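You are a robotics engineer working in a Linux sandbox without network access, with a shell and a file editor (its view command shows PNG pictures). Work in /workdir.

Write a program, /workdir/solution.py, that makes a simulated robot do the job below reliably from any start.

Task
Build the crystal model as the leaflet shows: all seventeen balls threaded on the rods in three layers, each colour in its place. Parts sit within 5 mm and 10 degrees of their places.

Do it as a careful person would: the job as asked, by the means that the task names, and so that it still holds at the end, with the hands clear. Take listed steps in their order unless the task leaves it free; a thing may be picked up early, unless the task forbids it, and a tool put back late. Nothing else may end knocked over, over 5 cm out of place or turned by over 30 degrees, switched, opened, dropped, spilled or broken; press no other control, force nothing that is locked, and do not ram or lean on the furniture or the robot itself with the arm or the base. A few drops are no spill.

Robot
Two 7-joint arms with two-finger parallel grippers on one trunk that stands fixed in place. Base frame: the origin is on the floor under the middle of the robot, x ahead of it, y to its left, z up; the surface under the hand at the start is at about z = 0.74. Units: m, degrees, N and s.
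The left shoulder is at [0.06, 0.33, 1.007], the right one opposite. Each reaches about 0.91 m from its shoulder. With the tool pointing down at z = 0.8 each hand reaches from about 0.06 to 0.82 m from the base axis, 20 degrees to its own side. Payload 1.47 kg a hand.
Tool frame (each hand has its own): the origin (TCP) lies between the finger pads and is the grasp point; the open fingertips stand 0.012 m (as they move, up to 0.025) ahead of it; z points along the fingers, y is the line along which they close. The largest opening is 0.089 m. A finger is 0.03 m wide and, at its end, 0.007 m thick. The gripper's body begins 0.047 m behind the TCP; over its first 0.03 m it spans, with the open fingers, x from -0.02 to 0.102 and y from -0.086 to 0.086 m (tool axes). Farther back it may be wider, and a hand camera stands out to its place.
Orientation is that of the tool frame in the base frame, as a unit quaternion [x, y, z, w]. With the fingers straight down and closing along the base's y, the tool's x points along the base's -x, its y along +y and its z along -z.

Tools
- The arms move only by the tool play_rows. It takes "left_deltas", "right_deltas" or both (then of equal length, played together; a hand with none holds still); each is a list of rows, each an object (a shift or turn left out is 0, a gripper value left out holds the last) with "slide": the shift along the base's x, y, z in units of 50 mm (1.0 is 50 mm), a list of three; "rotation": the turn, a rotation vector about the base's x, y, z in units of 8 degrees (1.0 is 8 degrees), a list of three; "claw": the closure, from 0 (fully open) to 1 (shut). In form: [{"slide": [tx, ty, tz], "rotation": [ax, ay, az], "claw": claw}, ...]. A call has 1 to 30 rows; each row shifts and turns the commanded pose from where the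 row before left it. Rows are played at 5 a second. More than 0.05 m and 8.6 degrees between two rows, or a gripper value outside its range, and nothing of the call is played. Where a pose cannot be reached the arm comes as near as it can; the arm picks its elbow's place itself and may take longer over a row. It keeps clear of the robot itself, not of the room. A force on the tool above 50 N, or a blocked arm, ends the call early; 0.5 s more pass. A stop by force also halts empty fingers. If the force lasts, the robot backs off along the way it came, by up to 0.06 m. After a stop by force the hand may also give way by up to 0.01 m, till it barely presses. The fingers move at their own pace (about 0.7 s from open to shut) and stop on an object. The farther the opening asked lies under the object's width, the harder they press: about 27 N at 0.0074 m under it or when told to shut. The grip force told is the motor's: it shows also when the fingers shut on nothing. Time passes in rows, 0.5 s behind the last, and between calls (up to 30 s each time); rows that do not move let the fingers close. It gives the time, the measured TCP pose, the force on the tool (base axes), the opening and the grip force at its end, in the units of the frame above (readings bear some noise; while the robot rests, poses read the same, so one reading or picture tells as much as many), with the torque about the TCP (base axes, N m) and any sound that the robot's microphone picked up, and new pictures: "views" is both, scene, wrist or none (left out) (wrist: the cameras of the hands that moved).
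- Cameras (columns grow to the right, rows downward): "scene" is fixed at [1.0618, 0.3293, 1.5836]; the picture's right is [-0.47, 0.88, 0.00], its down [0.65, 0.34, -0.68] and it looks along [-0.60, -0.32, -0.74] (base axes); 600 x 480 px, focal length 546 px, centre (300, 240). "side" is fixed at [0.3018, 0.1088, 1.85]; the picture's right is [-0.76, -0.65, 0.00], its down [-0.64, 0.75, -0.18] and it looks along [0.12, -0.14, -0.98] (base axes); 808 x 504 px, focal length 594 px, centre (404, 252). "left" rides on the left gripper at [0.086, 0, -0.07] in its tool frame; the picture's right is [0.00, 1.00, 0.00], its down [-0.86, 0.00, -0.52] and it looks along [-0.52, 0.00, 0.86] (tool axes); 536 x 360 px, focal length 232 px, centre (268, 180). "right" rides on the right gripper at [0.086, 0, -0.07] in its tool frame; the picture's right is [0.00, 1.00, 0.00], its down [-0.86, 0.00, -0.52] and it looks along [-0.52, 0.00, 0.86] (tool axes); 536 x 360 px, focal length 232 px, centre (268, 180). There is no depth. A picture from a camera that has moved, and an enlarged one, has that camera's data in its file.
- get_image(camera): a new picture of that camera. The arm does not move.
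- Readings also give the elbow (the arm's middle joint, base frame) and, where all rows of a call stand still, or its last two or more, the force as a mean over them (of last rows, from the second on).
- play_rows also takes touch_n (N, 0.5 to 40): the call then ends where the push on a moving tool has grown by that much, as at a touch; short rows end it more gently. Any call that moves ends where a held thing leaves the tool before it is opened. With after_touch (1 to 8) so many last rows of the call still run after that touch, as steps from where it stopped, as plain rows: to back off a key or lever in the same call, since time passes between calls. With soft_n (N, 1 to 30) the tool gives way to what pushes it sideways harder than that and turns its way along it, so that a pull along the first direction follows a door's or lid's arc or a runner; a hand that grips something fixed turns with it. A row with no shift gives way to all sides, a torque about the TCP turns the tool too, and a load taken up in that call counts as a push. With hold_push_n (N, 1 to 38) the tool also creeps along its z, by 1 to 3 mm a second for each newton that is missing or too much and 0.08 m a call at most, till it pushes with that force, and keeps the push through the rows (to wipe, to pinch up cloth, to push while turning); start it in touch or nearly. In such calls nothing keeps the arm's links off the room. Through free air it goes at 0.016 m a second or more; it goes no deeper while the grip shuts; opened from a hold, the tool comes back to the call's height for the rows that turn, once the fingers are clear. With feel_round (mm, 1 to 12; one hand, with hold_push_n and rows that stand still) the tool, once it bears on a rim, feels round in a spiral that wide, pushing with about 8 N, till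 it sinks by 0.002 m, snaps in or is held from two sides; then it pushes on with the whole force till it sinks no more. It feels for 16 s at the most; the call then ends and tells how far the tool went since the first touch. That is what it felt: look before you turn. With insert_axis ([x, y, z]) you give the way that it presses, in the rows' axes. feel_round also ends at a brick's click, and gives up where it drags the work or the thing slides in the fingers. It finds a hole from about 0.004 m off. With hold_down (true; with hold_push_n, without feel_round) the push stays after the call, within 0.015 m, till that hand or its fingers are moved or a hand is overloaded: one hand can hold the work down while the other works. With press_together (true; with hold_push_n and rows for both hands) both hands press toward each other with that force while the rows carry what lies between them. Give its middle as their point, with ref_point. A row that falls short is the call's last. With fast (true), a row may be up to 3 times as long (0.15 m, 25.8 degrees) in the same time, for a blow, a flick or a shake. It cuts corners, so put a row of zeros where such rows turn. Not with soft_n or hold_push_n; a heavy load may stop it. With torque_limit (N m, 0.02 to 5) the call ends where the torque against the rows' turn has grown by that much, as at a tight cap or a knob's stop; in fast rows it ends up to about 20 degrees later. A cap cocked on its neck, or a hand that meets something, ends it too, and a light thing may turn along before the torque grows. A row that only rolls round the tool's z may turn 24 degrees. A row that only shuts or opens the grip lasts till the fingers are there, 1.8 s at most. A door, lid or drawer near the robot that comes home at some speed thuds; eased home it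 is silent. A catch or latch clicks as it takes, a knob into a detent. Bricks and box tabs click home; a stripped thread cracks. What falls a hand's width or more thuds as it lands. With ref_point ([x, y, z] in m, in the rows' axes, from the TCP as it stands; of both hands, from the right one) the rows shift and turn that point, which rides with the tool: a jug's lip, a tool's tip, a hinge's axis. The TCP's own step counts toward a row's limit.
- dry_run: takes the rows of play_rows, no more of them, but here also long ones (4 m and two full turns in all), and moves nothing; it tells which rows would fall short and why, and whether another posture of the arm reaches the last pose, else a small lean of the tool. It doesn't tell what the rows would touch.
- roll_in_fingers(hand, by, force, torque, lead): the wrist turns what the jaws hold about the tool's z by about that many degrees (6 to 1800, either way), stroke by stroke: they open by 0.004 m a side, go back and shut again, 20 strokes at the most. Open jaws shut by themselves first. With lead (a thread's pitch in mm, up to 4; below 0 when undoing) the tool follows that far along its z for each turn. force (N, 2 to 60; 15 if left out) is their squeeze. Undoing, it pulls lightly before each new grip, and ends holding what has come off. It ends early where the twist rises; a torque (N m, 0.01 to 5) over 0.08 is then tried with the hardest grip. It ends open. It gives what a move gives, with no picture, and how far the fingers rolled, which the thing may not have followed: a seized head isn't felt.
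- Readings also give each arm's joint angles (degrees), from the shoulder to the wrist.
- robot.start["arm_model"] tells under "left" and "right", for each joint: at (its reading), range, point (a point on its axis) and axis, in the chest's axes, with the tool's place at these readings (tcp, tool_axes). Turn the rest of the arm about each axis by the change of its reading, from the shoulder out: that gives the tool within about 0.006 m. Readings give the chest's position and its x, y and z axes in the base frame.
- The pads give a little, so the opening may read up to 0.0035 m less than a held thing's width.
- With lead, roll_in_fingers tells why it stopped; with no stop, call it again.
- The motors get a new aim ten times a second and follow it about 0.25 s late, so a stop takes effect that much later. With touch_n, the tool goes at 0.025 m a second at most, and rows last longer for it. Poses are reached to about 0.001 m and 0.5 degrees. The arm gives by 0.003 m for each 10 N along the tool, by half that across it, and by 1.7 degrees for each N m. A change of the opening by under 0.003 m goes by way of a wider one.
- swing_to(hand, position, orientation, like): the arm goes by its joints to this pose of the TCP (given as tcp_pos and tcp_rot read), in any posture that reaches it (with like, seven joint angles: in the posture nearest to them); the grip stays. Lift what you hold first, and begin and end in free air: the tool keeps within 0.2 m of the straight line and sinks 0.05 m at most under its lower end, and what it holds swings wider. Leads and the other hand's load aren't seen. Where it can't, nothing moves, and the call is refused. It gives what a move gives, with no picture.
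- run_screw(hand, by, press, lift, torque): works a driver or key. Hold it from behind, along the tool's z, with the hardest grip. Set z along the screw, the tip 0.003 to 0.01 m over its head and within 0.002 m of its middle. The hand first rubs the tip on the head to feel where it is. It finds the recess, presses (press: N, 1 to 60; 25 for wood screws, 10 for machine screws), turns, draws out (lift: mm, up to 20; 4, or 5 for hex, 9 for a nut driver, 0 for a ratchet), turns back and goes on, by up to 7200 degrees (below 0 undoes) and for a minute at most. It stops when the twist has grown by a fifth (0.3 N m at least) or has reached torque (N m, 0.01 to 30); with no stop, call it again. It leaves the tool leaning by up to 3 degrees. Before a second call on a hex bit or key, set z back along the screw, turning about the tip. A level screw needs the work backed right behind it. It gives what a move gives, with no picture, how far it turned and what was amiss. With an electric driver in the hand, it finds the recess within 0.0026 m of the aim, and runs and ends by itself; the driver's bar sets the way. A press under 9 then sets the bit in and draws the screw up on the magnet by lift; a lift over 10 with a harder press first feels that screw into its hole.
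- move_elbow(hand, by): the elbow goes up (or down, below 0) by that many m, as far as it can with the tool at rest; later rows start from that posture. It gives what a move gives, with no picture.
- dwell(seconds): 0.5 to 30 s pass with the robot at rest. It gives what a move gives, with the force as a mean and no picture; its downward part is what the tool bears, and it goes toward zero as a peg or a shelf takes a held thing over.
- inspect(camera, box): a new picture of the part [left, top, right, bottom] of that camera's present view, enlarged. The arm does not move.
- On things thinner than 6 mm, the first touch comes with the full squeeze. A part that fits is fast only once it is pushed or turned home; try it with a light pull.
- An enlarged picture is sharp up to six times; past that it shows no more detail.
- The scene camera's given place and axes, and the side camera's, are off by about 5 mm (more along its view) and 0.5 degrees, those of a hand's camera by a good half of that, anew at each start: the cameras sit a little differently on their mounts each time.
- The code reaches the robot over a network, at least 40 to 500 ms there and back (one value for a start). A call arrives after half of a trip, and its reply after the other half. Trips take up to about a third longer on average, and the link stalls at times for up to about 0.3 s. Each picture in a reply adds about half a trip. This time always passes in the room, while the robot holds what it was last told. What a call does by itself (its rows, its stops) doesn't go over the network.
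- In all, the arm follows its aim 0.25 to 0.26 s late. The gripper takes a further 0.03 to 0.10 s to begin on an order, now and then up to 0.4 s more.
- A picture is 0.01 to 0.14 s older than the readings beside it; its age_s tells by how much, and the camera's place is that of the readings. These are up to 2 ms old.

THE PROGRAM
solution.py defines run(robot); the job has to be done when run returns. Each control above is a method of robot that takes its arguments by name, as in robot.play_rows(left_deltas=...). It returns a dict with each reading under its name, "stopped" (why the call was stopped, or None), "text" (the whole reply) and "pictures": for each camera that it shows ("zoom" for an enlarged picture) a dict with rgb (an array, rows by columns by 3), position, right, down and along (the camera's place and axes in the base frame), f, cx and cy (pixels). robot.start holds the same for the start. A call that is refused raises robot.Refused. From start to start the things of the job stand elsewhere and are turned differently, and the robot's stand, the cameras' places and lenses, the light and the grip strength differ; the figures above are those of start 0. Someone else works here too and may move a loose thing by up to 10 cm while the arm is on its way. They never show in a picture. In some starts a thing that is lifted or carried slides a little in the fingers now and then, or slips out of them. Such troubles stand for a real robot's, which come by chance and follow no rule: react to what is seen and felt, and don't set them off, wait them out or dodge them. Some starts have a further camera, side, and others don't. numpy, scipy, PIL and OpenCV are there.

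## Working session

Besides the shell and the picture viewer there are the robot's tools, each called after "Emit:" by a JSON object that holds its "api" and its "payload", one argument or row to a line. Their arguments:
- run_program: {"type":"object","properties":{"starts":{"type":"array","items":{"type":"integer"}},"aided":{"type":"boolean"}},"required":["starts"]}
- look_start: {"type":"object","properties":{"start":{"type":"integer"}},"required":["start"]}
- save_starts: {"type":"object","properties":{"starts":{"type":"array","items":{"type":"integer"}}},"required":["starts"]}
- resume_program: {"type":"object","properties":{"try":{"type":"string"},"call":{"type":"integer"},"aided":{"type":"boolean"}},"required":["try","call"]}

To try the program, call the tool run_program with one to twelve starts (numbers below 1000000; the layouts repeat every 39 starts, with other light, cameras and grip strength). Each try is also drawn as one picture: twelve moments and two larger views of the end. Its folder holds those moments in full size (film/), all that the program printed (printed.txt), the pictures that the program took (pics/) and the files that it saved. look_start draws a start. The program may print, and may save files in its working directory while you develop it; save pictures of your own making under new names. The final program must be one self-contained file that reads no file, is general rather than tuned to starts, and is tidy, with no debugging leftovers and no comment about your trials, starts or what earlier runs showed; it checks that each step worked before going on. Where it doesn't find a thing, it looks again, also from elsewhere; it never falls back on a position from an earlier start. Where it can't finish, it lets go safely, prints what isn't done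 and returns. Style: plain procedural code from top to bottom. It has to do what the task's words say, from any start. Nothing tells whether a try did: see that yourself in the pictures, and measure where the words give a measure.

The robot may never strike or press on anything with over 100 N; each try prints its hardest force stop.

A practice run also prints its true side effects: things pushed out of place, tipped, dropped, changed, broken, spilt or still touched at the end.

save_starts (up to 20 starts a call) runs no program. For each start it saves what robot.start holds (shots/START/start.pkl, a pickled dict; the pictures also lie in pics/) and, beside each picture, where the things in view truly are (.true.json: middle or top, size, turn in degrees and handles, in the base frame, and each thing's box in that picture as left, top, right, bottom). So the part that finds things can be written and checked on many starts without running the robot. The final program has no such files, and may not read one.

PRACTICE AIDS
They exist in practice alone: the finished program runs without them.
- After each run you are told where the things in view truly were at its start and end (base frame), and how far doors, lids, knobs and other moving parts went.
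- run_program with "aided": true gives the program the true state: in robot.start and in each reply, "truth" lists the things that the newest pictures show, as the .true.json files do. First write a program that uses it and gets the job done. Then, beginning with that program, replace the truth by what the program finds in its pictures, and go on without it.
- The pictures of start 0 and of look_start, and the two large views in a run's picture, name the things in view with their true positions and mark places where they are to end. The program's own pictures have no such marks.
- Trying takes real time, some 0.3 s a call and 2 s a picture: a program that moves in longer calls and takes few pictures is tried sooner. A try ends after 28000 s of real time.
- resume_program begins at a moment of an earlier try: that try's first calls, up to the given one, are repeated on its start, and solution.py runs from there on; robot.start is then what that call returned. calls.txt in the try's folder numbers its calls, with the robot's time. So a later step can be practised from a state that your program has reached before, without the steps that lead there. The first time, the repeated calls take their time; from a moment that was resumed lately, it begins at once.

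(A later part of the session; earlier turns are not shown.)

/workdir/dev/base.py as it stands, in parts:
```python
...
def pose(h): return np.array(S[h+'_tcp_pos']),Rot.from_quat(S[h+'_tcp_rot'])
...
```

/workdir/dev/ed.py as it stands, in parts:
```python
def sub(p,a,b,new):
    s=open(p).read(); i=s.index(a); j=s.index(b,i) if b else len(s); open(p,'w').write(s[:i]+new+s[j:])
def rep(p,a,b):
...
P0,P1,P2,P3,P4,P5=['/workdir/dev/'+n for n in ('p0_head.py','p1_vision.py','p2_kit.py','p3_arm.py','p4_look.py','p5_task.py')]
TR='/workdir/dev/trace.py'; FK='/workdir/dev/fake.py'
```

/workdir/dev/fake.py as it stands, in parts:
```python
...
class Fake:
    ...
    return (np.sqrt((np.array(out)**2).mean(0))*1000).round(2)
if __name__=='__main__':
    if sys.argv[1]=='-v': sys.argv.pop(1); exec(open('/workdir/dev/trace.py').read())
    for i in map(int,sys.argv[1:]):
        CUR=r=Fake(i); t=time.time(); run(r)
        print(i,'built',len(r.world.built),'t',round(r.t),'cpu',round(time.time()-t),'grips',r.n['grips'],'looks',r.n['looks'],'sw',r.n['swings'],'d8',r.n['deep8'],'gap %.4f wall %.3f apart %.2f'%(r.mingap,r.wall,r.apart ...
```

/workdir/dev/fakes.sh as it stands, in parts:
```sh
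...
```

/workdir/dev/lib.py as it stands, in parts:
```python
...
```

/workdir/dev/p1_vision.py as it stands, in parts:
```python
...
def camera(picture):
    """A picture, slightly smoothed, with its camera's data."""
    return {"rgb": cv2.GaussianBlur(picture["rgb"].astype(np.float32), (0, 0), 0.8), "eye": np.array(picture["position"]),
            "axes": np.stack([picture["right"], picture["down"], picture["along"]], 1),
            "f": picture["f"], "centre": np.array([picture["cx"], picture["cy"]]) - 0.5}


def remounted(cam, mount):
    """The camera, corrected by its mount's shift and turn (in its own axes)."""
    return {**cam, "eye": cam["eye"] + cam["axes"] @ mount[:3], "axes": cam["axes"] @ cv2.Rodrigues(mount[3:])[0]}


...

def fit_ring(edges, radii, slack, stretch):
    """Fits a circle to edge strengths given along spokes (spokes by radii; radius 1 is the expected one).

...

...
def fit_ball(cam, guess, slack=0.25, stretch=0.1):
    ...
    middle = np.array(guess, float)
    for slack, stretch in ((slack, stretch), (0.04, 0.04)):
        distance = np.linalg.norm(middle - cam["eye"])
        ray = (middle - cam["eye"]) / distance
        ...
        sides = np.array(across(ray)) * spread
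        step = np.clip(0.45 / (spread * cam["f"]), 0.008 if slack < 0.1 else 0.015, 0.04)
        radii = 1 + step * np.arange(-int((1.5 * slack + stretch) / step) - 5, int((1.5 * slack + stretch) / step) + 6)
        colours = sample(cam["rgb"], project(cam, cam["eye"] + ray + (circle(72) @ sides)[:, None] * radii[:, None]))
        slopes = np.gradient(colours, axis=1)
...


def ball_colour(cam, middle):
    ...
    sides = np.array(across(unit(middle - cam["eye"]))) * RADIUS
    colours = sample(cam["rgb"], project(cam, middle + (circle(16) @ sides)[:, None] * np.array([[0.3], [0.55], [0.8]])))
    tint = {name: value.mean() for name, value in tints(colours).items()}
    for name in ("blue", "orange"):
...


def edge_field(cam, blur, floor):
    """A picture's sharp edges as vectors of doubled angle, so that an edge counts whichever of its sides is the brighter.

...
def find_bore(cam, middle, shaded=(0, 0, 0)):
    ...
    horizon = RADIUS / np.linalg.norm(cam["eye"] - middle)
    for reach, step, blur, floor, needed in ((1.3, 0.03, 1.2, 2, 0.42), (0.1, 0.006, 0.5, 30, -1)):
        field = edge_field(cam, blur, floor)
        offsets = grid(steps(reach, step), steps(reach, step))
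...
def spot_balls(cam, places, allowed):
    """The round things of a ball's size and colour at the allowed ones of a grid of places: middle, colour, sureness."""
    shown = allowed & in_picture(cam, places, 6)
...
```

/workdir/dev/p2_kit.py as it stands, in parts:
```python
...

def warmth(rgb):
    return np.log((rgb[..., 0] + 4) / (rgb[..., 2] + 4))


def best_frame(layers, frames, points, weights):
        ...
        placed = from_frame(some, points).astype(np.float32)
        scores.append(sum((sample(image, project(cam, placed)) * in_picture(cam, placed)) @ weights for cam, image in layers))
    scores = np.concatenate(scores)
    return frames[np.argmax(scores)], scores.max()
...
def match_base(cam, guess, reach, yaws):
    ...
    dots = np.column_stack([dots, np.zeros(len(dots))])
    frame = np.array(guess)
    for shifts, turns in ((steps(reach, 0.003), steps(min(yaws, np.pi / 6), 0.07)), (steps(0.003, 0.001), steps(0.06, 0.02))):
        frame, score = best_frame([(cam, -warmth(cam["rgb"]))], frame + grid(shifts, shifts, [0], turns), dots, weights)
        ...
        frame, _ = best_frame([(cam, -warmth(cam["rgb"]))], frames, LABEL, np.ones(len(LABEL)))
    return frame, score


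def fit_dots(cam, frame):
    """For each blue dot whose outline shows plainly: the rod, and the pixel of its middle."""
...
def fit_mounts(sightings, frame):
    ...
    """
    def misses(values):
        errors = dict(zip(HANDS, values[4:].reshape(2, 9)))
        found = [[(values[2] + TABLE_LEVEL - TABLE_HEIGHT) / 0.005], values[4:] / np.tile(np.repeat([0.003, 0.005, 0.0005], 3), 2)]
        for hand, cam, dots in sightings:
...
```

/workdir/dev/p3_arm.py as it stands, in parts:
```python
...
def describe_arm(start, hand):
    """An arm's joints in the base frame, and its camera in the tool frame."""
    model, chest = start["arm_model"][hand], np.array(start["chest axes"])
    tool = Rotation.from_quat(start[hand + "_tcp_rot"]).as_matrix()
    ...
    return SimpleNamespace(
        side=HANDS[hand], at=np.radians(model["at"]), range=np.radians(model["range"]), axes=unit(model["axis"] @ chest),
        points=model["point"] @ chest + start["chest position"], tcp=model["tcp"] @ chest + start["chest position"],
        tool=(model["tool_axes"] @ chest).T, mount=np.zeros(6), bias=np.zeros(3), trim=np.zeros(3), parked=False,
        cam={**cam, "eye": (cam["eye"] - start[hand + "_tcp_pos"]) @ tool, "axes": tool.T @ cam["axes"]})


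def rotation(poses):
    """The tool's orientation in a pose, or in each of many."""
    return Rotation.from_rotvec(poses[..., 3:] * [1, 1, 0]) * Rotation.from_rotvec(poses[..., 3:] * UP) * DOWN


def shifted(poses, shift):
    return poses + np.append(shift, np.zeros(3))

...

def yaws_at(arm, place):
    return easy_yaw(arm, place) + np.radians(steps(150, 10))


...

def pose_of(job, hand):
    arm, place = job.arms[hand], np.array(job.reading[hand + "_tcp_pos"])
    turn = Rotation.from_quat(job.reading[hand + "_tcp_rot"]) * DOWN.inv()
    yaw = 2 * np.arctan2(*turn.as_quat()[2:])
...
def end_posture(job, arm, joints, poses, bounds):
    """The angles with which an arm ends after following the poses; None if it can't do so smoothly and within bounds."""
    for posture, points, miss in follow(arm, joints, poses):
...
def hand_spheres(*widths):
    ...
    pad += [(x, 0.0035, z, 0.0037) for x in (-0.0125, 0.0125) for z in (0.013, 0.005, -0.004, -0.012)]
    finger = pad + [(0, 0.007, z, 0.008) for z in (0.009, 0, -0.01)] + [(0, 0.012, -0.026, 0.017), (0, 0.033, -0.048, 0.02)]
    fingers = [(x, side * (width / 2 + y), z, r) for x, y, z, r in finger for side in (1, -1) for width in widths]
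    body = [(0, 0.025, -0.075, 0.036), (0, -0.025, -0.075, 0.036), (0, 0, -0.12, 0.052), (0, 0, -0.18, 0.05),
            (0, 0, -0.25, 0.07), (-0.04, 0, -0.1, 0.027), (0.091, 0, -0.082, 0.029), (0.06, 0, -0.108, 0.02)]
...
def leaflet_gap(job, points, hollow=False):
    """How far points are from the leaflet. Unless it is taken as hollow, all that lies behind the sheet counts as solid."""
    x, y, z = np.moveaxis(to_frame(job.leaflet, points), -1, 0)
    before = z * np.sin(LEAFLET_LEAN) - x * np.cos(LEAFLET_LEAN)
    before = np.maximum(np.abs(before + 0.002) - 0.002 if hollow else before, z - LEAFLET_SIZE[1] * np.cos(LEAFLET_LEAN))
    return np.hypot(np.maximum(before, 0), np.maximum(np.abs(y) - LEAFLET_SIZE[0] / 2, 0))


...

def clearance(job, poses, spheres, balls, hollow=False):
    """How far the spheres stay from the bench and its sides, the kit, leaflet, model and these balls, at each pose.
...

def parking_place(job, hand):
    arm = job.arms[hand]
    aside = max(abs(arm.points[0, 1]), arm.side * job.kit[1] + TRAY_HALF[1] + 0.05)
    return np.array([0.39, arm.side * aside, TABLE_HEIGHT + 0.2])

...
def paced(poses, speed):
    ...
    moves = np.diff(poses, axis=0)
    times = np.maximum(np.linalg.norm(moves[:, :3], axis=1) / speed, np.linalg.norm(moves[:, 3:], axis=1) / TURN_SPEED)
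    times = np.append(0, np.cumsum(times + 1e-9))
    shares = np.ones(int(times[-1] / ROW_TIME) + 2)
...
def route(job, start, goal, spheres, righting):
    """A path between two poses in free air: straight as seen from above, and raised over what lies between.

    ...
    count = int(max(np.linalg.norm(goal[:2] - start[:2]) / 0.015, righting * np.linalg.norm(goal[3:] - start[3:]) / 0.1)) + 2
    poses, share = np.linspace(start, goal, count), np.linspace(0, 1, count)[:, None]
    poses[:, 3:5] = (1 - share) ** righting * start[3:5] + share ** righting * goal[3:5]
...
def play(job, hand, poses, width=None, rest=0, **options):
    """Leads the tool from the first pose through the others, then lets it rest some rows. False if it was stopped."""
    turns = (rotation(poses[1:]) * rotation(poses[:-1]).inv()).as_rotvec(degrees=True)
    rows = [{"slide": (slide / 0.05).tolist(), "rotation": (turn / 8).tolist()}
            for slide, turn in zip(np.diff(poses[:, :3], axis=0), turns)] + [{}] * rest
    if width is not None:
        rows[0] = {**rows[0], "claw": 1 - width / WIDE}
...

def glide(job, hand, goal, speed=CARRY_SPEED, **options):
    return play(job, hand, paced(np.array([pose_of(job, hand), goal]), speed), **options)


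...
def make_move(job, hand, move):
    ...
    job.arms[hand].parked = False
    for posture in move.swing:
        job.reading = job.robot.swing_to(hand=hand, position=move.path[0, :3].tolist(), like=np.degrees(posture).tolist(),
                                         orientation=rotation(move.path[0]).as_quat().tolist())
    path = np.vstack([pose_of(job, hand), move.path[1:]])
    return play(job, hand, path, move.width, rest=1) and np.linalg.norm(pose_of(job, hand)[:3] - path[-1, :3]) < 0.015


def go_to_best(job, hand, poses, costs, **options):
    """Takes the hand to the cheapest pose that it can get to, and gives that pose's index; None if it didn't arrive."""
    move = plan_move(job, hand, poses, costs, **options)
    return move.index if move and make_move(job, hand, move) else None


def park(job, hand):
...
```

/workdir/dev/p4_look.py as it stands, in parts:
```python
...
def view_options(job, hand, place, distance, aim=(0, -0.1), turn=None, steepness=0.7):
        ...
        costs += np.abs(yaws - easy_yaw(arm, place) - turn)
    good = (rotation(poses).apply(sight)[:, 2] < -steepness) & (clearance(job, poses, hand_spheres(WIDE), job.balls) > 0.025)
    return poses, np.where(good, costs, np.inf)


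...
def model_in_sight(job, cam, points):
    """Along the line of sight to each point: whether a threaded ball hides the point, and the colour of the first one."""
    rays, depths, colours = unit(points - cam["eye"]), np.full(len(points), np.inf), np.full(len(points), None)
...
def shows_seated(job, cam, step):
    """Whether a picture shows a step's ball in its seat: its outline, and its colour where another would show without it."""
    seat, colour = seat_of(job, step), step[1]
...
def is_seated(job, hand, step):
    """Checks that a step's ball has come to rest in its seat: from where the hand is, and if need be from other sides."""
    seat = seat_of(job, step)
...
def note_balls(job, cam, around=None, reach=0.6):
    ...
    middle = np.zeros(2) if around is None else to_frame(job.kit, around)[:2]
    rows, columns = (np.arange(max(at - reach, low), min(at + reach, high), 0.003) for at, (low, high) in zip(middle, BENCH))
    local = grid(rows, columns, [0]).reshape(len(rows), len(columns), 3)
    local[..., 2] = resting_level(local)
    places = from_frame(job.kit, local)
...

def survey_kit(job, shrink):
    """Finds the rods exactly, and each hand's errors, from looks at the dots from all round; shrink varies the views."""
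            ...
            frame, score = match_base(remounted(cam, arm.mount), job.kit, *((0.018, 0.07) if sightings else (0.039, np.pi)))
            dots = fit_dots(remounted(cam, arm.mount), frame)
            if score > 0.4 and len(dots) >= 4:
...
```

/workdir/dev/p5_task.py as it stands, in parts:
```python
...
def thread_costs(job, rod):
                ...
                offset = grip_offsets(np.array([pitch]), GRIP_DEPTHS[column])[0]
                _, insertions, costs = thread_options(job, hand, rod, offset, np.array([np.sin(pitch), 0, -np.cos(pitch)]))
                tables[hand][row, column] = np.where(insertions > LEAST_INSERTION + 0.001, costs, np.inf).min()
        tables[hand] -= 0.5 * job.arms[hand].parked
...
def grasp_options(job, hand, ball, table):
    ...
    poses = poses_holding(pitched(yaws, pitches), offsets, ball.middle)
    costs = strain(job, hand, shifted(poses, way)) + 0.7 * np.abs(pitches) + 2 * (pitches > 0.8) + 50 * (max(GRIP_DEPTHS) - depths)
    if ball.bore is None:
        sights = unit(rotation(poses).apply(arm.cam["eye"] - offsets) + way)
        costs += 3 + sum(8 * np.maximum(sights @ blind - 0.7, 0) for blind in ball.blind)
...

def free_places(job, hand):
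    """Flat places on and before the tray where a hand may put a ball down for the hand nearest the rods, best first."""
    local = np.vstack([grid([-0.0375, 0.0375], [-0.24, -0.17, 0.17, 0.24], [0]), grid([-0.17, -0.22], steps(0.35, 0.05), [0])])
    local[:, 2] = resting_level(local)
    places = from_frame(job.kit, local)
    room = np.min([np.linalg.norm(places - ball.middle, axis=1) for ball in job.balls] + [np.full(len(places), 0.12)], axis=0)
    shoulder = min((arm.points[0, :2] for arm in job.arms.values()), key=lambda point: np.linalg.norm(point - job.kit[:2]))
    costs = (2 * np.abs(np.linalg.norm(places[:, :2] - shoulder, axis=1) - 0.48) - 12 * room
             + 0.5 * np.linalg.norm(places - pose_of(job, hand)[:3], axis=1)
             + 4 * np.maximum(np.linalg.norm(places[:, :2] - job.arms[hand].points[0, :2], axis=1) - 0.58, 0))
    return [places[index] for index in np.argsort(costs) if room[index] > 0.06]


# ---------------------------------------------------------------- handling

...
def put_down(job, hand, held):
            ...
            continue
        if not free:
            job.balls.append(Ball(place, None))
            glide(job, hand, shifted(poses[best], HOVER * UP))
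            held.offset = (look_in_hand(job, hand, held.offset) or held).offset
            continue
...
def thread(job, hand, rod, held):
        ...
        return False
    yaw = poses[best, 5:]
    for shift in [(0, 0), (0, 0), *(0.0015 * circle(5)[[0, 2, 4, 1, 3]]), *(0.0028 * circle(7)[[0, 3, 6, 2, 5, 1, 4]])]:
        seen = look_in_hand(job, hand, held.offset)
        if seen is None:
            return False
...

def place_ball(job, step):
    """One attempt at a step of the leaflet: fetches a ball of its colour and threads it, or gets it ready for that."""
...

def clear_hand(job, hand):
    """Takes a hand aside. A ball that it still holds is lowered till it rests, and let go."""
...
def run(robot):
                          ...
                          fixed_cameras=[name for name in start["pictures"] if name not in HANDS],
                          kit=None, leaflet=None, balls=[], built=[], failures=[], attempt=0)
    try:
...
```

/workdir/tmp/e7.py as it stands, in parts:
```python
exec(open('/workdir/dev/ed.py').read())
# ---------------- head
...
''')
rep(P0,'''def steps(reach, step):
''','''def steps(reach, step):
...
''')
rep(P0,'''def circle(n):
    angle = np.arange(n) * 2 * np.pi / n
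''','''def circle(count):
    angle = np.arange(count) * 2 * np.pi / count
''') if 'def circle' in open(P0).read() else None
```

```bash
cd /workdir && python3 - <<'E'
s=open('tmp/e7.py').read()
s=s[:s.index("rep(P0,'''def steps(reach")]
s+=r'''
# ---------------- vision
rep(P1,"""def steps(reach, step):
""","""def steps(reach, step):
    ''' + "\\\"\\\"\\\"Values a step apart, from minus to plus the reach.\\\"\\\"\\\"" + r'''
""")
'''
open('tmp/e7.py','w').write(s)
E
python3 tmp/e7.py && cat > tmp/e8.py <<'E'
exec(open('/workdir/dev/ed.py').read())
rep(P1,'''def circle(n):
    angle = np.arange(n) * 2 * np.pi / n
''','''def circle(count):
    angle = np.arange(count) * 2 * np.pi / count
''')
sub(P1,'''    return {"rgb": cv2.GaussianBlur(picture''','''

def remounted''','''    return {"rgb": cv2.GaussianBlur(picture["rgb"].astype(np.float32), (0, 0), 0.8),
            "eye": np.array(picture["position"]),
            "axes": np.stack([picture["right"], picture["down"], picture["along"]], 1),
            "f": picture["f"],
            "centre": np.array([picture["cx"], picture["cy"]]) - 0.5}
''')
s=open(P1).read().replace('trials','candidates'); open(P1,'w').write(s)
rep(P1,'''    for slack, stretch in ((slack, stretch), (0.04, 0.04)):
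''','''    for leeway, growth in ((slack, stretch), (0.04, 0.04)):
''')
rep(P1,'''0.008 if slack < 0.1 else 0.015, 0.04)
        radii = 1 + step * np.arange(-int((1.5 * slack + stretch) / step) - 5, int((1.5 * slack + stretch) / step) + 6)
''','''0.008 if leeway < 0.1 else 0.015, 0.04)
        count = int((1.5 * leeway + growth) / step) + 5
        radii = 1 + step * np.arange(-count, count + 1)
''')
rep(P1,'fit_ring(edges, radii, slack, stretch)\n        middle','fit_ring(edges, radii, leeway, growth)\n        middle')
rep(P1,'''    colours = sample(cam["rgb"], project(cam, middle + (circle(16) @ sides)[:, None] * np.array([[0.3], [0.55], [0.8]])))
''','''    points = middle + (circle(16) @ sides)[:, None] * np.array([[0.3], [0.55], [0.8]])
    colours = sample(cam["rgb"], project(cam, points))
''')
rep(P1,"as vectors of doubled angle, so that an edge counts whichever of its sides is the brighter.","as vectors of doubled angle, so that an edge counts whichever side is the brighter.")
rep(P1,'''    for reach, step, blur, floor, needed in ((1.3, 0.03, 1.2, 2, 0.42), (0.1, 0.006, 0.5, 30, -1)):
''','''    rough, fine = (1.3, 0.03, 1.2, 2, 0.42), (0.1, 0.006, 0.5, 30, -1)
    for reach, step, blur, floor, needed in (rough, fine):
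''')
rep(P1,"The round things of a ball's size and colour at the allowed ones of a grid of places: middle, colour, sureness.","What looks like a ball at the allowed ones of a grid of places: the middle, colour and sureness of each.")
# ---------------- kit
rep(P2,'''def warmth(rgb):
''','''def warmth(rgb):
    """How much redder than blue each colour is."""
''')
rep(P2,'''        scores.append(sum((sample(image, project(cam, placed)) * in_picture(cam, placed)) @ weights for cam, image in layers))
''','''        values = sum(sample(image, project(cam, placed)) * in_picture(cam, placed) for cam, image in layers)
        scores.append(values @ weights)
''')
sub(P2,'''    frame = np.array(guess)
    for shifts''','''    return frame, score


def fit_dots''','''    layers, frame = [(cam, -warmth(cam["rgb"]))], np.array(guess)
    rough, fine = (steps(reach, 0.003), steps(min(yaws, np.pi / 6), 0.07)), (steps(0.003, 0.001), steps(0.06, 0.02))
    for shifts, turns in (rough, fine):
        frame, score = best_frame(layers, frame + grid(shifts, shifts, [0], turns), dots, weights)
    if yaws > np.pi / 6:
        # The dots look the same at each sixth of a turn; the label tells which one it is.
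        frames = frame + grid([0], [0], [0], np.arange(-2, 4) * np.pi / 3)
        frame, _ = best_frame(layers, frames, LABEL, np.ones(len(LABEL)))
''')
rep(P2,'''    def misses(values):
''','''    usual_errors = np.tile(np.repeat([0.003, 0.005, 0.0005], 3), 2)

    def misses(values):
''')
rep(P2,"values[4:] / np.tile(np.repeat([0.003, 0.005, 0.0005], 3), 2)]","values[4:] / usual_errors]")
# ---------------- arms
sub(P3,'''    """An arm's joints in the base frame, and''','''    model, chest''','''    """An arm's joints in the base frame, its camera in the tool frame, and the errors that are yet to be measured.

    These are the camera's mount, the arm's bias at the rods, and the trim for where a held ball seems to lie.
    """
''')
sub(P3,'''        side=HANDS[hand], at=''','''

def rotation''','''        side=HANDS[hand], at=np.radians(model["at"]), range=np.radians(model["range"]),
        axes=unit(model["axis"] @ chest), points=model["point"] @ chest + start["chest position"],
        tcp=model["tcp"] @ chest + start["chest position"], tool=(model["tool_axes"] @ chest).T,
        cam={**cam, "eye": (cam["eye"] - start[hand + "_tcp_pos"]) @ tool, "axes": tool.T @ cam["axes"]},
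        mount=np.zeros(6), bias=np.zeros(3), trim=np.zeros(3), parked=False)
''')
rep(P3,'''def shifted(poses, shift):
''','''def turns_between(poses):
    """The turn from each pose to the next, as a rotation vector."""
    return (rotation(poses[1:]) * rotation(poses[:-1]).inv()).as_rotvec()


def shifted(poses, shift):
''')
rep(P3,'''def yaws_at(arm, place):
''','''def yaws_at(arm, place):
    """The yaws that a hand can take at a place."""
''')
rep(P3,'''def pose_of(job, hand):
''','''def pose_of(job, hand):
    """A hand's pose at the last reading; the last joint's angle tells which turn of the yaw it is."""
''')
rep(P3,"The angles with which an arm ends after following the poses; None if it can't do so smoothly and within bounds.","The angles with which an arm ends after following the poses; None if it can't, smoothly and within bounds.")
rep(P3,'''    finger = pad + [(0, 0.007, z, 0.008) for z in (0.009, 0, -0.01)] + [(0, 0.012, -0.026, 0.017), (0, 0.033, -0.048, 0.02)]
''','''    finger = pad + [(0, 0.007, z, 0.008) for z in (0.009, 0, -0.01)]
    finger += [(0, 0.012, -0.026, 0.017), (0, 0.033, -0.048, 0.02)]
''')
rep(P3,"How far points are from the leaflet. Unless it is taken as hollow, all that lies behind the sheet counts as solid.","How far points are from the leaflet. Unless it is taken as hollow, all behind the sheet counts as solid.")
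rep(P3,'''    before = np.maximum(np.abs(before + 0.002) - 0.002 if hollow else before, z - LEAFLET_SIZE[1] * np.cos(LEAFLET_LEAN))
    return np.hypot(np.maximum(before, 0), np.maximum(np.abs(y) - LEAFLET_SIZE[0] / 2, 0))
''','''    if hollow:
        before = np.abs(before + 0.002) - 0.002
    above, beside = z - LEAFLET_SIZE[1] * np.cos(LEAFLET_LEAN), np.abs(y) - LEAFLET_SIZE[0] / 2
    return np.hypot(np.maximum(np.maximum(before, above), 0), np.maximum(beside, 0))
''')
sub(P3,'def clearance(','def parking_place','''def solids(job, balls):
    """The kit, the model and these balls as rounded blocks in the kit's frame.

    Each has the x and y of its middle, half its length and width, its top's level, and the radius of its rounding.
    """
    found = [(*block, 0) for block in BLOCKS.tolist()]
    found += [(x, y, 0, 0, z, ROD_RADIUS) for x, y, z in PEGS]
    found += [(x, y, 0, 0, ROD_LENGTH - 0.001, ROD_RADIUS) for x, y, _ in BLUE_RODS + ORANGE_RODS]
    found += [(x, y, 0, 0, level, RADIUS) for (x, y, _), _, level in job.built]
    found += [(x, y, 0, 0, z, RADIUS) for x, y, z in (to_frame(job.kit, ball.middle) for ball in balls)]
    return np.array(found, np.float32)


def clearance(job, poses, spheres, balls, hollow=False):
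    """How far the spheres stay from the bench and its sides, the kit, leaflet, model and these balls, at each pose.

    Everything counts as reaching down to the floor, so the way straight up from a clear pose is clear too.
    """
    points = poses[:, None, :3] + spheres[:, :3] @ rotation(poses).as_matrix().transpose(0, 2, 1)
    x, y, z = np.ascontiguousarray(np.moveaxis(to_frame(job.kit, points), -1, 0), np.float32)
    gaps = np.minimum(z - TABLE_LEVEL, BENCH_SIDE + 0.02 - np.abs(y))
    gaps = np.minimum(gaps, leaflet_gap(job, points, hollow), dtype=np.float32)
    low, high = np.array([x.min(), y.min(), z.min()]) - 0.08, np.array([x.max(), y.max()]) + 0.08
    for x0, y0, length, width, top, radius in solids(job, balls):
        if low[0] - length < x0 < high[0] + length and low[1] - width < y0 < high[1] + width and top > low[2]:
            outside = np.abs(x - x0) - length, np.abs(y - y0) - width, z - top
            gaps = np.minimum(gaps, np.sqrt(sum(np.maximum(part, 0) ** 2 for part in outside)) - radius)
    return (gaps - spheres[:, 3]).min(1)


''')
rep(P3,'''def parking_place(job, hand):
    arm = job.arms[hand]
''','''def parking_place(job, hand):
    """Where a hand waits: before its shoulder, and beyond the tray's end."""
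    arm = job.arms[hand]
''')
rep(P3,"return np.array([0.39, arm.side * aside, TABLE_HEIGHT + 0.2])","return np.array([arm.points[0, 0] + 0.33, arm.side * aside, TABLE_HEIGHT + 0.2])")
rep(P3,'''    times = np.maximum(np.linalg.norm(moves[:, :3], axis=1) / speed, np.linalg.norm(moves[:, 3:], axis=1) / TURN_SPEED)
''','''    turns = np.linalg.norm([moves[:, 3:], turns_between(poses)], axis=2).max(0)
    times = np.maximum(np.linalg.norm(moves[:, :3], axis=1) / speed, turns / TURN_SPEED)
''')
sub(P3,'''    """A path between two poses in free air''','''    poses, share = np''','''    """A path between two poses in free air, straight as seen from above; None if it passes the bench's side.

    It is raised over what lies between. With a righting above 1, the tool is more upright on the way than at its ends.
    """
    length, turn = np.linalg.norm(goal[:2] - start[:2]), np.linalg.norm(goal[3:] - start[3:])
    count = int(max(length / 0.015, righting * turn / 0.1)) + 2
''')
rep(P3,'''    turns = (rotation(poses[1:]) * rotation(poses[:-1]).inv()).as_rotvec(degrees=True)
    rows = [{"slide": (slide / 0.05).tolist(), "rotation": (turn / 8).tolist()}
            for slide, turn in zip(np.diff(poses[:, :3], axis=0), turns)] + [{}] * rest
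''','''    rows = [{"slide": (slide / 0.05).tolist(), "rotation": (np.degrees(turn) / 8).tolist()}
            for slide, turn in zip(np.diff(poses[:, :3], axis=0), turns_between(poses))] + [{}] * rest
''')
rep(P3,'''def glide(job, hand, goal, speed=CARRY_SPEED, **options):
''','''def glide(job, hand, goal, speed=CARRY_SPEED, **options):
    """Takes the tool straight to a pose. False if it was stopped."""
''')
sub(P3,'''    for posture in move.swing:
''','''def go_to_best''','''    for posture in move.swing:
        try:
            job.reading = job.robot.swing_to(
                hand=hand, position=move.path[0, :3].tolist(), orientation=rotation(move.path[0]).as_quat().tolist(),
                like=np.degrees(posture).tolist())
        except job.robot.Refused:
            return False
    path = np.vstack([pose_of(job, hand), move.path[1:]])
    unhindered = play(job, hand, path, move.width, rest=1)
    return unhindered and np.linalg.norm(pose_of(job, hand)[:3] - path[-1, :3]) < 0.015


''')
# ---------------- looking
rep(P4,'''    good = (rotation(poses).apply(sight)[:, 2] < -steepness) & (clearance(job, poses, hand_spheres(WIDE), job.balls) > 0.025)
    return poses, np.where(good, costs, np.inf)
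''','''    steep = rotation(poses).apply(sight)[:, 2] < -steepness
    clear = clearance(job, poses, hand_spheres(WIDE), job.balls) > 0.025
    return poses, np.where(steep & clear, costs, np.inf)
''')
rep(P4,"Along the line of sight to each point: whether a threaded ball hides the point, and the colour of the first one.","Along the line of sight to each point: whether a threaded ball hides the point, and the first one's colour.")
rep(P4,"Whether a picture shows a step's ball in its seat: its outline, and its colour where another would show without it.","Whether a picture shows a step's ball in its seat: its outline, and its colour where another would be seen.")
rep(P4,"Checks that a step's ball has come to rest in its seat: from where the hand is, and if need be from other sides.","Checks that a step's ball rests in its seat: from where the hand is, and if need be from other sides.")
rep(P4,'''    rows, columns = (np.arange(max(at - reach, low), min(at + reach, high), 0.003) for at, (low, high) in zip(middle, BENCH))
''','''    rows, columns = (np.arange(max(at - reach, low), min(at + reach, high), 0.003)
                     for at, (low, high) in zip(middle, BENCH))
''')
sub(P4,'def survey_kit(','            dots = fit_dots','''def survey_kit(job, spread):
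    """Finds the rods exactly, and each hand's errors, from looks at the dots from turns spread all round."""
    sightings, miss = [], np.inf
    for hand in sorted(HANDS, key=lambda name: HANDS[name] * job.kit[1]):
        arm = job.arms[hand]
        way = spread * np.sign(pose_of(job, hand)[5] - easy_yaw(arm, job.kit))
        for turn, distance, aim in ((2.2, 0.4, (0, -0.1)), (1.3, 0.26, (0.3, -0.25)), (0.3, 0.4, (-0.3, 0)),
                                    (-0.5, 0.26, (0, 0.1)), (-1.3, 0.4, (0.3, -0.4)), (-2.2, 0.26, (-0.3, -0.1))):
            if not go_to_view(job, [hand], job.kit[:3], distance if sightings else 0.4, aim=aim, turn=way * turn):
                continue
            field, reach, yaws = (0.07, 0.018, 0.07) if sightings else (0.12, 0.039, np.pi)
            cam = take_close_up(job, hand, job.kit[:3], field)
            frame, score = match_base(remounted(cam, arm.mount), job.kit, reach, yaws)
''')
# ---------------- task
rep(P5,'''                _, insertions, costs = thread_options(job, hand, rod, offset, np.array([np.sin(pitch), 0, -np.cos(pitch)]))
''','''                bore = np.array([np.sin(pitch), 0, -np.cos(pitch)])
                _, insertions, costs = thread_options(job, hand, rod, offset, bore)
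''')
rep(P5,'''    costs = strain(job, hand, shifted(poses, way)) + 0.7 * np.abs(pitches) + 2 * (pitches > 0.8) + 50 * (max(GRIP_DEPTHS) - depths)
''','''    costs = strain(job, hand, shifted(poses, way))
    costs += 0.7 * np.abs(pitches) + 2 * (pitches > 0.8) + 50 * (max(GRIP_DEPTHS) - depths)
''')
sub(P5,'def free_places(','''    return [places[index]''','''def free_places(job, hand):
    """Flat places on and before the tray where a hand may put a ball down for the arm nearest the rods, best first."""
    on_tray = grid([-0.0375, 0.0375], [-0.24, -0.17, 0.17, 0.24], [0])
    local = np.vstack([on_tray, grid([-0.17, -0.22], steps(0.35, 0.05), [0])])
    local[:, 2] = resting_level(local)
    places = from_frame(job.kit, local)
    room = np.full(len(places), 0.12)
    for ball in job.balls:
        room = np.minimum(room, np.linalg.norm(places - ball.middle, axis=1))
    reach = {name: np.linalg.norm(places[:, :2] - arm.points[0, :2], axis=1) for name, arm in job.arms.items()}
    nearest = min(HANDS, key=lambda name: np.linalg.norm(job.arms[name].points[0, :2] - job.kit[:2]))
    costs = (2 * np.abs(reach[nearest] - 0.48) + 4 * np.maximum(reach[hand] - 0.58, 0) - 12 * room
             + 0.5 * np.linalg.norm(places - pose_of(job, hand)[:3], axis=1))
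''')
rep(P5,'''        if not free:
            job.balls.append(Ball(place, None))
''','''        if not free:
            # Something unseen lies there, so the place counts as taken.
            job.balls.append(Ball(place, None))
''')
rep(P5,'''    yaw = poses[best, 5:]
    for shift in [(0, 0), (0, 0), *(0.0015 * circle(5)[[0, 2, 4, 1, 3]]), *(0.0028 * circle(7)[[0, 3, 6, 2, 5, 1, 4]])]:
''','''    yaw = poses[best, 5:]
    near, far = 0.0015 * circle(5)[[0, 2, 4, 1, 3]], 0.0028 * circle(7)[[0, 3, 6, 2, 5, 1, 4]]
    for shift in [(0, 0), (0, 0), *near, *far]:
''')
sub(P5,'def place_ball(','def clear_hand','''def next_ball(job, colour, tables):
    """The ball of this colour to go for, or one that is in its way, and the hand for it; no ball if none is in reach."""
    wanted = [ball for ball in job.balls if ball.colour == colour]
    choice = choose_ball(job, wanted, tables)
    if choice[2] > 8:
        in_the_way = [other for other in job.balls if other.colour != colour
                      and any(np.linalg.norm(other.middle - ball.middle) < 0.065 for ball in wanted)]
        choice = min(choice, choose_ball(job, in_the_way, tables), key=lambda option: option[2])
    return choice[:2]


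def place_ball(job, step):
    """One attempt at a step: fetches a ball of its colour and threads it, or gets it ready. True if it sits."""
    rod, colour, _ = step
    if not any(ball.colour == colour for ball in job.balls):
        search(job, colour)
    tables = thread_costs(job, rod)
    ball, hand = next_ball(job, colour, tables)
    if ball is None:
        job.failures += [(None, other.middle) for other in job.balls if other.colour == colour]
        job.balls = [other for other in job.balls if other.colour != colour]
        return False
    held = pick_up(job, hand, ball, tables[hand])
    fit = held is not None and held.colour == colour and held.bore is not None
    if held is None:
        job.failures.append((hand, ball.middle))
    elif fit and thread(job, hand, rod, held):
        if is_seated(job, hand, step):
            return True
        job.misses += 1
        look_for_dropped(job, hand)
        return False
    elif opening(job, hand) > HOLDING:
        put_down(job, hand, held)
    if opening(job, hand) < HOLDING:
        look_for_dropped(job, hand)
        return fit and is_seated(job, hand, step)
    return False


# ---------------------------------------------------------------- the job

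def find_kit(job):
    """Finds the rods and the leaflet, first roughly and then exactly, and notes the balls that show meanwhile."""
    cams = [camera(picture) for picture in job.robot.start["pictures"].values()]
    for spread in (1, 0.8, 0.6):
        job.kit = np.append(spot_base(cams), 0)
        # Till it is known exactly, the leaflet is given a wide berth.
        job.leaflet = match_leaflet(cams, job.kit)[0] - [0.03, 0, 0, 0]
        if survey_kit(job, spread) and survey_leaflet(job):
            for name in job.fixed_cameras:
                note_balls(job, take_picture(job, name))
            return
        cams = []
        for hand, side in HANDS.items():
            job.arms[hand].mount = np.zeros(6)
            ahead = np.array([0.55, 0.1 * side, TABLE_HEIGHT])
            if go_to_view(job, [hand], ahead, 0.45):
                cams.append(take_picture(job, hand))
        cams += [take_picture(job, name) for name in job.fixed_cameras]
    raise Stuck("the rods and the leaflet were not found")


def build_model(job):
    """Takes the leaflet's steps in their order; a step counts once its ball has been seen in its seat."""
    find_kit(job)
    for step in STEPS:
        job.attempt = job.misses = 0
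        while not place_ball(job, step):
            job.attempt += 1
            if job.attempt == ATTEMPTS or job.misses == MISSES:
                raise Stuck(f"the next {step[1]} ball could not be threaded")
        job.built.append(step)


''')
rep(P5,"failures=[], attempt=0)","failures=[], attempt=0, misses=0)")
E
python3 tmp/e8.py && awk 'length>120{print FILENAME":"FNR": "$0}' dev/p[0-9]_*.py; python3 - <<'E'
exec(open('/workdir/dev/lib.py').read())
print([describe_arm(start(i),h).points[0].round(3) for i in (0,5,9) for h in HANDS])
E
dev/fakes.sh 3 7 8 16
```

```text
dev/p5_task.py:221:     """The ball of this colour to go for, or one that is in its way, and the hand for it; no ball if none is in reach."""
[array([0.06 , 0.33 , 1.007]), array([ 0.06 , -0.33 ,  1.007]), array([0.06 , 0.33 , 1.007]), array([ 0.06 , -0.33 ,  1.007]), array([0.06 , 0.33 , 1.007]), array([ 0.06 , -0.33 ,  1.007])]
3 built 17 t 618 cpu 18 grips 19 looks 22 sw 20 d8 5 gap 0.0010 wall 0.077 apart 0.30 [87. 69.] short 0
7 built 17 t 600 cpu 17 grips 19 looks 22 sw 13 d8 4 gap -0.0003 wall 0.114 apart 0.30 [71. 64.] short 0
8 built 17 t 593 cpu 19 grips 19 looks 20 sw 9 d8 6 gap -0.0007 wall 0.049 apart 0.28 [67. 73.] short 0
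16 built 17 t 618 cpu 20 grips 20 looks 22 sw 10 d8 4 gap -0.0013 wall 0.038 apart 0.29 [73. 52.] short 0
```

```bash
cd /workdir && python3 - <<'E'
exec(open('/workdir/dev/ed.py').read())
rep(P5,"The ball of this colour to go for, or one that is in its way, and the hand for it; no ball if none is in reach.","The ball of this colour to go for, or one that is in its way, and the hand for it; None if none can be had.")
E
cat > dev/stress.py <<'E'
src=open('/workdir/dev/fake.py').read().split("if __name__")[0]; exec(src)
POOL=np.vstack([to_frame(w[:4],np.array([t['centre'] for t in truth(i)])) for i,w in enumerate(WORLD)])
def ok(r,p,others,least):
    l=to_frame(r.world.kit,p); x,y=np.abs(l[:2])
    if np.hypot(max(x-BASE_HALF[0],0),max(y-BASE_HALF[1],0))<0.021: return False
    out=np.hypot(max(x-TRAY_HALF[0],0),max(y-TRAY_HALF[1],0))
    if 0<out<0.017: return False
    if np.hypot(max(x-0.051,0),max(abs(y-0.325)-0.007,0))<0.021: return False
    if min(np.hypot(l[0]-a,l[1]-b) for a,b,_ in PEGS)<0.021: return False
    if leaflet_gap(r.world,p,True)<0.0195 or leaflet_gap(r.world,p)<0.004: return False
    if min(np.linalg.norm(p[:2]-[0.06,s*0.33]) for s in (1,-1))>0.785 or p[0]<0.27 or not -0.47<l[1]<0.53: return False
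    return all(np.linalg.norm(p-o.middle)>least for o in others)
def scatter(r,seed):
    rng=np.random.default_rng(seed); k=r.world.kit
    j=rng.integers(39); r.world.leaflet=np.append(from_frame(k,to_frame(WORLD[j,:4],WORLD[j,4:7])),WORLD[j,7])
    r.balls=[]
    for c in ['blue']*13+['orange']*3+['white']:
        least=0.0405 if rng.random()<0.15 else 0.065
        while True:
            l=POOL[rng.integers(len(POOL))]+rng.normal(0,0.012 if rng.random()<0.85 else 0.05,3); l[2]=resting_level(l); p=from_frame(k,l)
            if ok(r,p,r.balls,least): break
        r.balls.append(Ball(p,c,bore=UP if rng.random()<0.7 else unit(rng.normal(size=3))))
def fake_note(job,cam,*a):
    for b in job.robot.balls:
        if not any(np.linalg.norm(b.middle-o.middle)<0.01 for o in job.balls): job.balls.append(Ball(b.middle.copy(),b.colour,sure=1))
    return []
note_balls=fake_note
def _dwell(s,seconds): s.t+=seconds; return s.read()
Fake.dwell=_dwell
if __name__=='__main__':
    if sys.argv[1]=='-v': sys.argv.pop(1); exec(open('/workdir/dev/trace.py').read())
    for seed in map(int,sys.argv[1:]):
        CUR=r=Fake(seed%39); scatter(r,seed); t=time.time()
        try: run(r)
        except Exception as e: print(seed,'CRASH',repr(e))
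        left=[(b.colour,to_frame(r.world.kit,b.middle).round(3).tolist()[:2],np.round(b.bore,2).tolist()) for b in r.balls][:4]
        print(seed,'built',len(r.world.built),'t',round(r.t),'grips',r.n['grips'],'looks',r.n['looks'],'gap %.4f wall %.3f apart %.2f'%(r.mingap,r.wall,r.apart),'short',sum(n[0]=='short' for n in r.notes),left or '',flush=True)
E
(OMP_NUM_THREADS=1 python3 dev/stress.py $(seq 1000 2 1119) > tmp/s0.txt 2>&1 & OMP_NUM_THREADS=1 python3 dev/stress.py $(seq 1001 2 1119) > tmp/s1.txt 2>&1; wait); cat tmp/s0.txt tmp/s1.txt | grep -c "built 17"; cat tmp/s0.txt tmp/s1.txt | grep -v "built 17"
```

```text
Still running in the background as job /tmp/bash_jobs.1000/10e2f72323e7 (pid 5575).
```

```bash
cd /workdir && cat /tmp/bash_jobs.1000/10e2f72323e7/stdout | cut -c1-330; cat tmp/s0.txt tmp/s1.txt | grep "built 17" | awk '{print $7, $11, $13, $17, $1}' | sort -n | tail -5;  cat tmp/s0.txt tmp/s1.txt | grep "built 17" | sort -k11 -g | head -8; cat tmp/s0.txt tmp/s1.txt | grep "built 17" | sort -k13 -g | head -3
```

```text
119
Not done: 2 of the 17 balls are not in place (the next blue ball could not be threaded).
1067 built 15 t 1846 grips 19 looks 26 gap -0.0019 wall 0.034 apart 0.26 short 0 [('blue', [0.239, 0.266], [0.48, -0.68, -0.56]), ('white', [-0.068, 0.233], [-0.96, -0.27, 0.11])]
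23 -0.0037 0.033 0 1108
24 -0.0020 0.120 0 1105
26 -0.0014 0.049 0 1061
26 -0.0015 0.059 0 1037
26 -0.0026 0.051 0 1101
1009 built 17 t 620 grips 19 looks 25 gap -0.0080 wall 0.035 apart 0.27 short 0 
1035 built 17 t 774 grips 22 looks 35 gap -0.0057 wall 0.042 apart 0.27 short 0 
1108 built 17 t 787 grips 23 looks 38 gap -0.0037 wall 0.033 apart 0.29 short 0 
1116 built 17 t 694 grips 21 looks 30 gap -0.0037 wall 0.045 apart 0.25 short 0 
1024 built 17 t 649 grips 21 looks 23 gap -0.0026 wall 0.042 apart 0.27 short 0 
1101 built 17 t 850 grips 26 looks 35 gap -0.0026 wall 0.051 apart 0.25 short 0 
1015 built 17 t 625 grips 20 looks 24 gap -0.0025 wall 0.094 apart 0.25 short 0 
1065 built 17 t 615 grips 20 looks 22 gap -0.0025 wall 0.039 apart 0.27 short 0 
1014 built 17 t 588 grips 18 looks 21 gap -0.0021 wall -0.004 apart 0.29 short 0 
1053 built 17 t 559 grips 18 looks 19 gap -0.0021 wall -0.004 apart 0.26 short 0 
1092 built 17 t 612 grips 19 looks 24 gap -0.0013 wall -0.004 apart 0.29 short 0 
```

```bash
cd /workdir && cat > tmp/t5.py <<'E'
exec(open('/workdir/dev/stress.py').read().split("if __name__=='__main__':\n    if sys.argv[1]")[0])
exec(open('/workdir/dev/trace.py').read())
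seed=int(sys.argv[1]); CUR=r=Fake(seed%39); scatter(r,seed); print('kit',r.world.kit,'leaflet',r.world.leaflet)
_t=r.track
def tr(h):
    n=len(r.notes); _t(h)
    for x in r.notes[n:]:
        if x[0]=='hit' and x[2]<-0.004: print('HIT',x,r.w[h],[ (b.middle.round(3).tolist()) for b in r.balls if np.linalg.norm(b.middle-x[3])<0.1])
r.track=tr
run(r); print([(b.middle,to_frame(r.world.leaflet,b.middle)) for b in r.balls])
E
python3 tmp/t5.py 1067 > tmp/a.txt & python3 tmp/t5.py 1009 > tmp/b.txt; python3 tmp/t5.py 1035 > tmp/c.txt; wait; head -1 tmp/a.txt; grep -m1 -A26 "=== step 15" tmp/a.txt | cut -c1-200; tail -1 tmp/a.txt; for f in b c; do head -1 tmp/$f.txt; grep -m3 -B5 -A1 HIT tmp/$f.txt | cut -c1-220; done
```

```text
kit [0.58   0.07   0.7634 0.    ] leaflet [ 0.755  0.11   0.74  -0.108]
 624.5 p0 === step 15 blue [-0.036, 0.02] known 2
 624.5 p0 choose None None inf
 624.5 p0 choose None None inf
 624.5 p0 === step 15 blue [-0.036, 0.02] known 1
 624.5 p0 SEARCH blue
 624.5 p0   noted 0 known {'blue': 1, 'orange': 0, 'white': 1}
 624.5 p0   noted 0 known {'blue': 1, 'orange': 0, 'white': 1}
 624.5 p0   plan left ([0.3902, 0.449, 0.94, -0.0, -0.0, 110.0], (0.3)) best 0.3
 627.9 p0   went left  at [0.3902, 0.449, 0.94] q [7.0, -24.0, -25.0, 143.0, -11.0, 60.0, -81.0]
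 627.9 p0   plan right ([0.4581, -0.3587, 0.9685, -0.0, -0.0, 150.0], (0.52)) best 0.52
 629.5 p0   went right  at [0.4582, -0.3587, 0.9685] q [14.0, -14.0, -17.0, 131.0, -5.0, 63.0, 30.0]
 629.5 p0   plan right ([0.6753, -0.3282, 0.9753, -8.0, -13.0, 150.0], (0.17)) best 0.17
 631.7 p0   went right  at [0.6752, -0.3282, 0.9753] q [16.0, 19.0, -15.0, 96.0, -4.0, 53.0, 34.0]
 631.7 p0   plan right ([0.4611, -0.093, 0.9685, -0.0, -0.0, 157.0], (0.12)) best 0.12
 634.5 p0   went right  at [0.4611, -0.093, 0.9685] q [33.0, -1.0, -3.0, 117.0, -0.0, 63.0, 54.0]
 634.5 p0   plan right ([0.6752, -0.0684, 0.9753, -7.0, -13.0, 153.0], (0.18)) best 0.18
 636.7 p0   went right  at [0.6752, -0.0684, 0.9753] q [31.0, 33.0, -6.0, 73.0, -9.0, 65.0, 57.0]
 636.7 p0   plan right ([0.4505, 0.1713, 0.9685, -0.0, -0.0, 137.0], (0.22)) best 0.22
 639.5 p0   went right  at [0.4505, 0.1713, 0.9685] q [52.0, 34.0, 1.0, 69.0, -0.0, 76.0, 95.0]
 639.5 p0   plan right ([0.6189, 0.1857, 0.9659, 11.0, -28.0, 201.0], (0.37)) best 0.37
 642.7 p0   went right  at [0.6189, 0.1856, 0.966] q [43.0, 41.0, 3.0, 69.0, -21.0, 44.0, 36.0]
 642.7 p0   plan right ([0.3902, -0.3298, 0.94, 0.0, -0.0, 210.0], (0.19)) best 0.19
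 646.5 p0   went right  at [0.3902, -0.3298, 0.94] q [12.0, -26.0, -11.0, 146.0, -6.0, 60.0, -25.0]
 646.5 p0   plan left ([0.4392, 0.423, 0.9682, -0.0, -0.0, 122.0], (0.58)) best 0.58
 648.1 p0   went left  at [0.4392, 0.423, 0.9682] q [8.0, -16.0, -20.0, 132.0, -6.0, 63.0, -67.0]
 648.1 p0   plan left ([0.6923, 0.416, 0.9682, -0.0, -0.0, 103.0], (0.17)) best 0.17
 650.5 p0   went left  at [0.6923, 0.416, 0.9682] q [5.0, 36.0, -19.0, 68.0, 11.0, 78.0, -91.0]
[(array([0.8192, 0.3356, 0.7595]), array([0.0395, 0.2312, 0.0195])), (array([0.5117, 0.3028, 0.7675]), array([-0.2627,  0.1655,  0.0275]))]
kit [0.58   0.07   0.7634 0.    ] leaflet [ 0.774  0.106  0.74  -0.06 ]
 360.8 p0   plan left ([0.823, 0.3649, 0.8226, -39.0, -22.0, 120.0], (21.16)) best 21.16
 366.0 p0   went left  at [0.8229, 0.3649, 0.8226] q [-38.0, 80.0, 64.0, 52.0, -22.0, 53.0, -72.0]
 366.0 p0   look True ('orange', [0.8233, 0.3275, 0.7595], [0.0, 0.0, 1.0], 1)
 366.0 p0   plan left ([0.823, 0.3649, 0.8226, -39.0, -22.0, 120.0], (20.42)) best 20.42
 372.8 p0     fingers 0.028 at [0.821, 0.3315, 0.7726] F [-0.3, 0.6, 0.4]
HIT ('hit', 'left', np.float64(-0.008), [0.821, 0.331, 0.773]) 0.0395 []
HIT ('hit', 'left', np.float64(-0.0044), [0.821, 0.337, 0.781]) 0.0395 []
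 375.4 p0   in hand ('orange', [-6.0, 0.0, 12.5], [0.71, -0.0, -0.71]) was [-6.0, 0.0, 12.5] w 0.0395
kit [ 0.58   -0.03    0.7634  0.    ] leaflet [ 0.763 -0.001  0.74  -0.024]
 642.6 p0     swing 2 [0.8195, 0.2289, 0.7694, -57.0, -23.0, 112.0] [34.0, -31.0, -34.0, 146.0, -19.0, 63.0, 17.0]
 642.6 p0   plan left ([0.8202, 0.2602, 0.8194, -57.0, -23.0, 112.0], (24.35)) best 24.35
 649.4 p0   went left  at [0.8203, 0.2602, 0.8194] q [-2.0, 69.0, -15.0, 52.0, 83.0, 71.0, -113.0]
 649.4 p0   look True ('blue', [0.8215, 0.2239, 0.7595], None, 1)
 649.4 p0   plan left ([0.8202, 0.2602, 0.8194, -57.0, -23.0, 112.0], (24.99)) best 24.99
HIT ('hit', 'left', np.float64(-0.0048), [0.82, 0.234, 0.778]) 0.05399999999999999 [[0.822, 0.224, 0.76], [0.73, 0.244, 0.76]]
HIT ('hit', 'left', np.float64(-0.0057), [0.82, 0.232, 0.774]) 0.05399999999999999 [[0.822, 0.224, 0.76], [0.73, 0.244, 0.76]]
HIT ('hit', 'left', np.float64(-0.0044), [0.82, 0.23, 0.771]) 0.05399999999999999 [[0.822, 0.224, 0.76], [0.73, 0.244, 0.76]]
 656.0 p0     fingers 0.028 at [0.8195, 0.2289, 0.7694] F [0.6, 0.3, 0.4]
```

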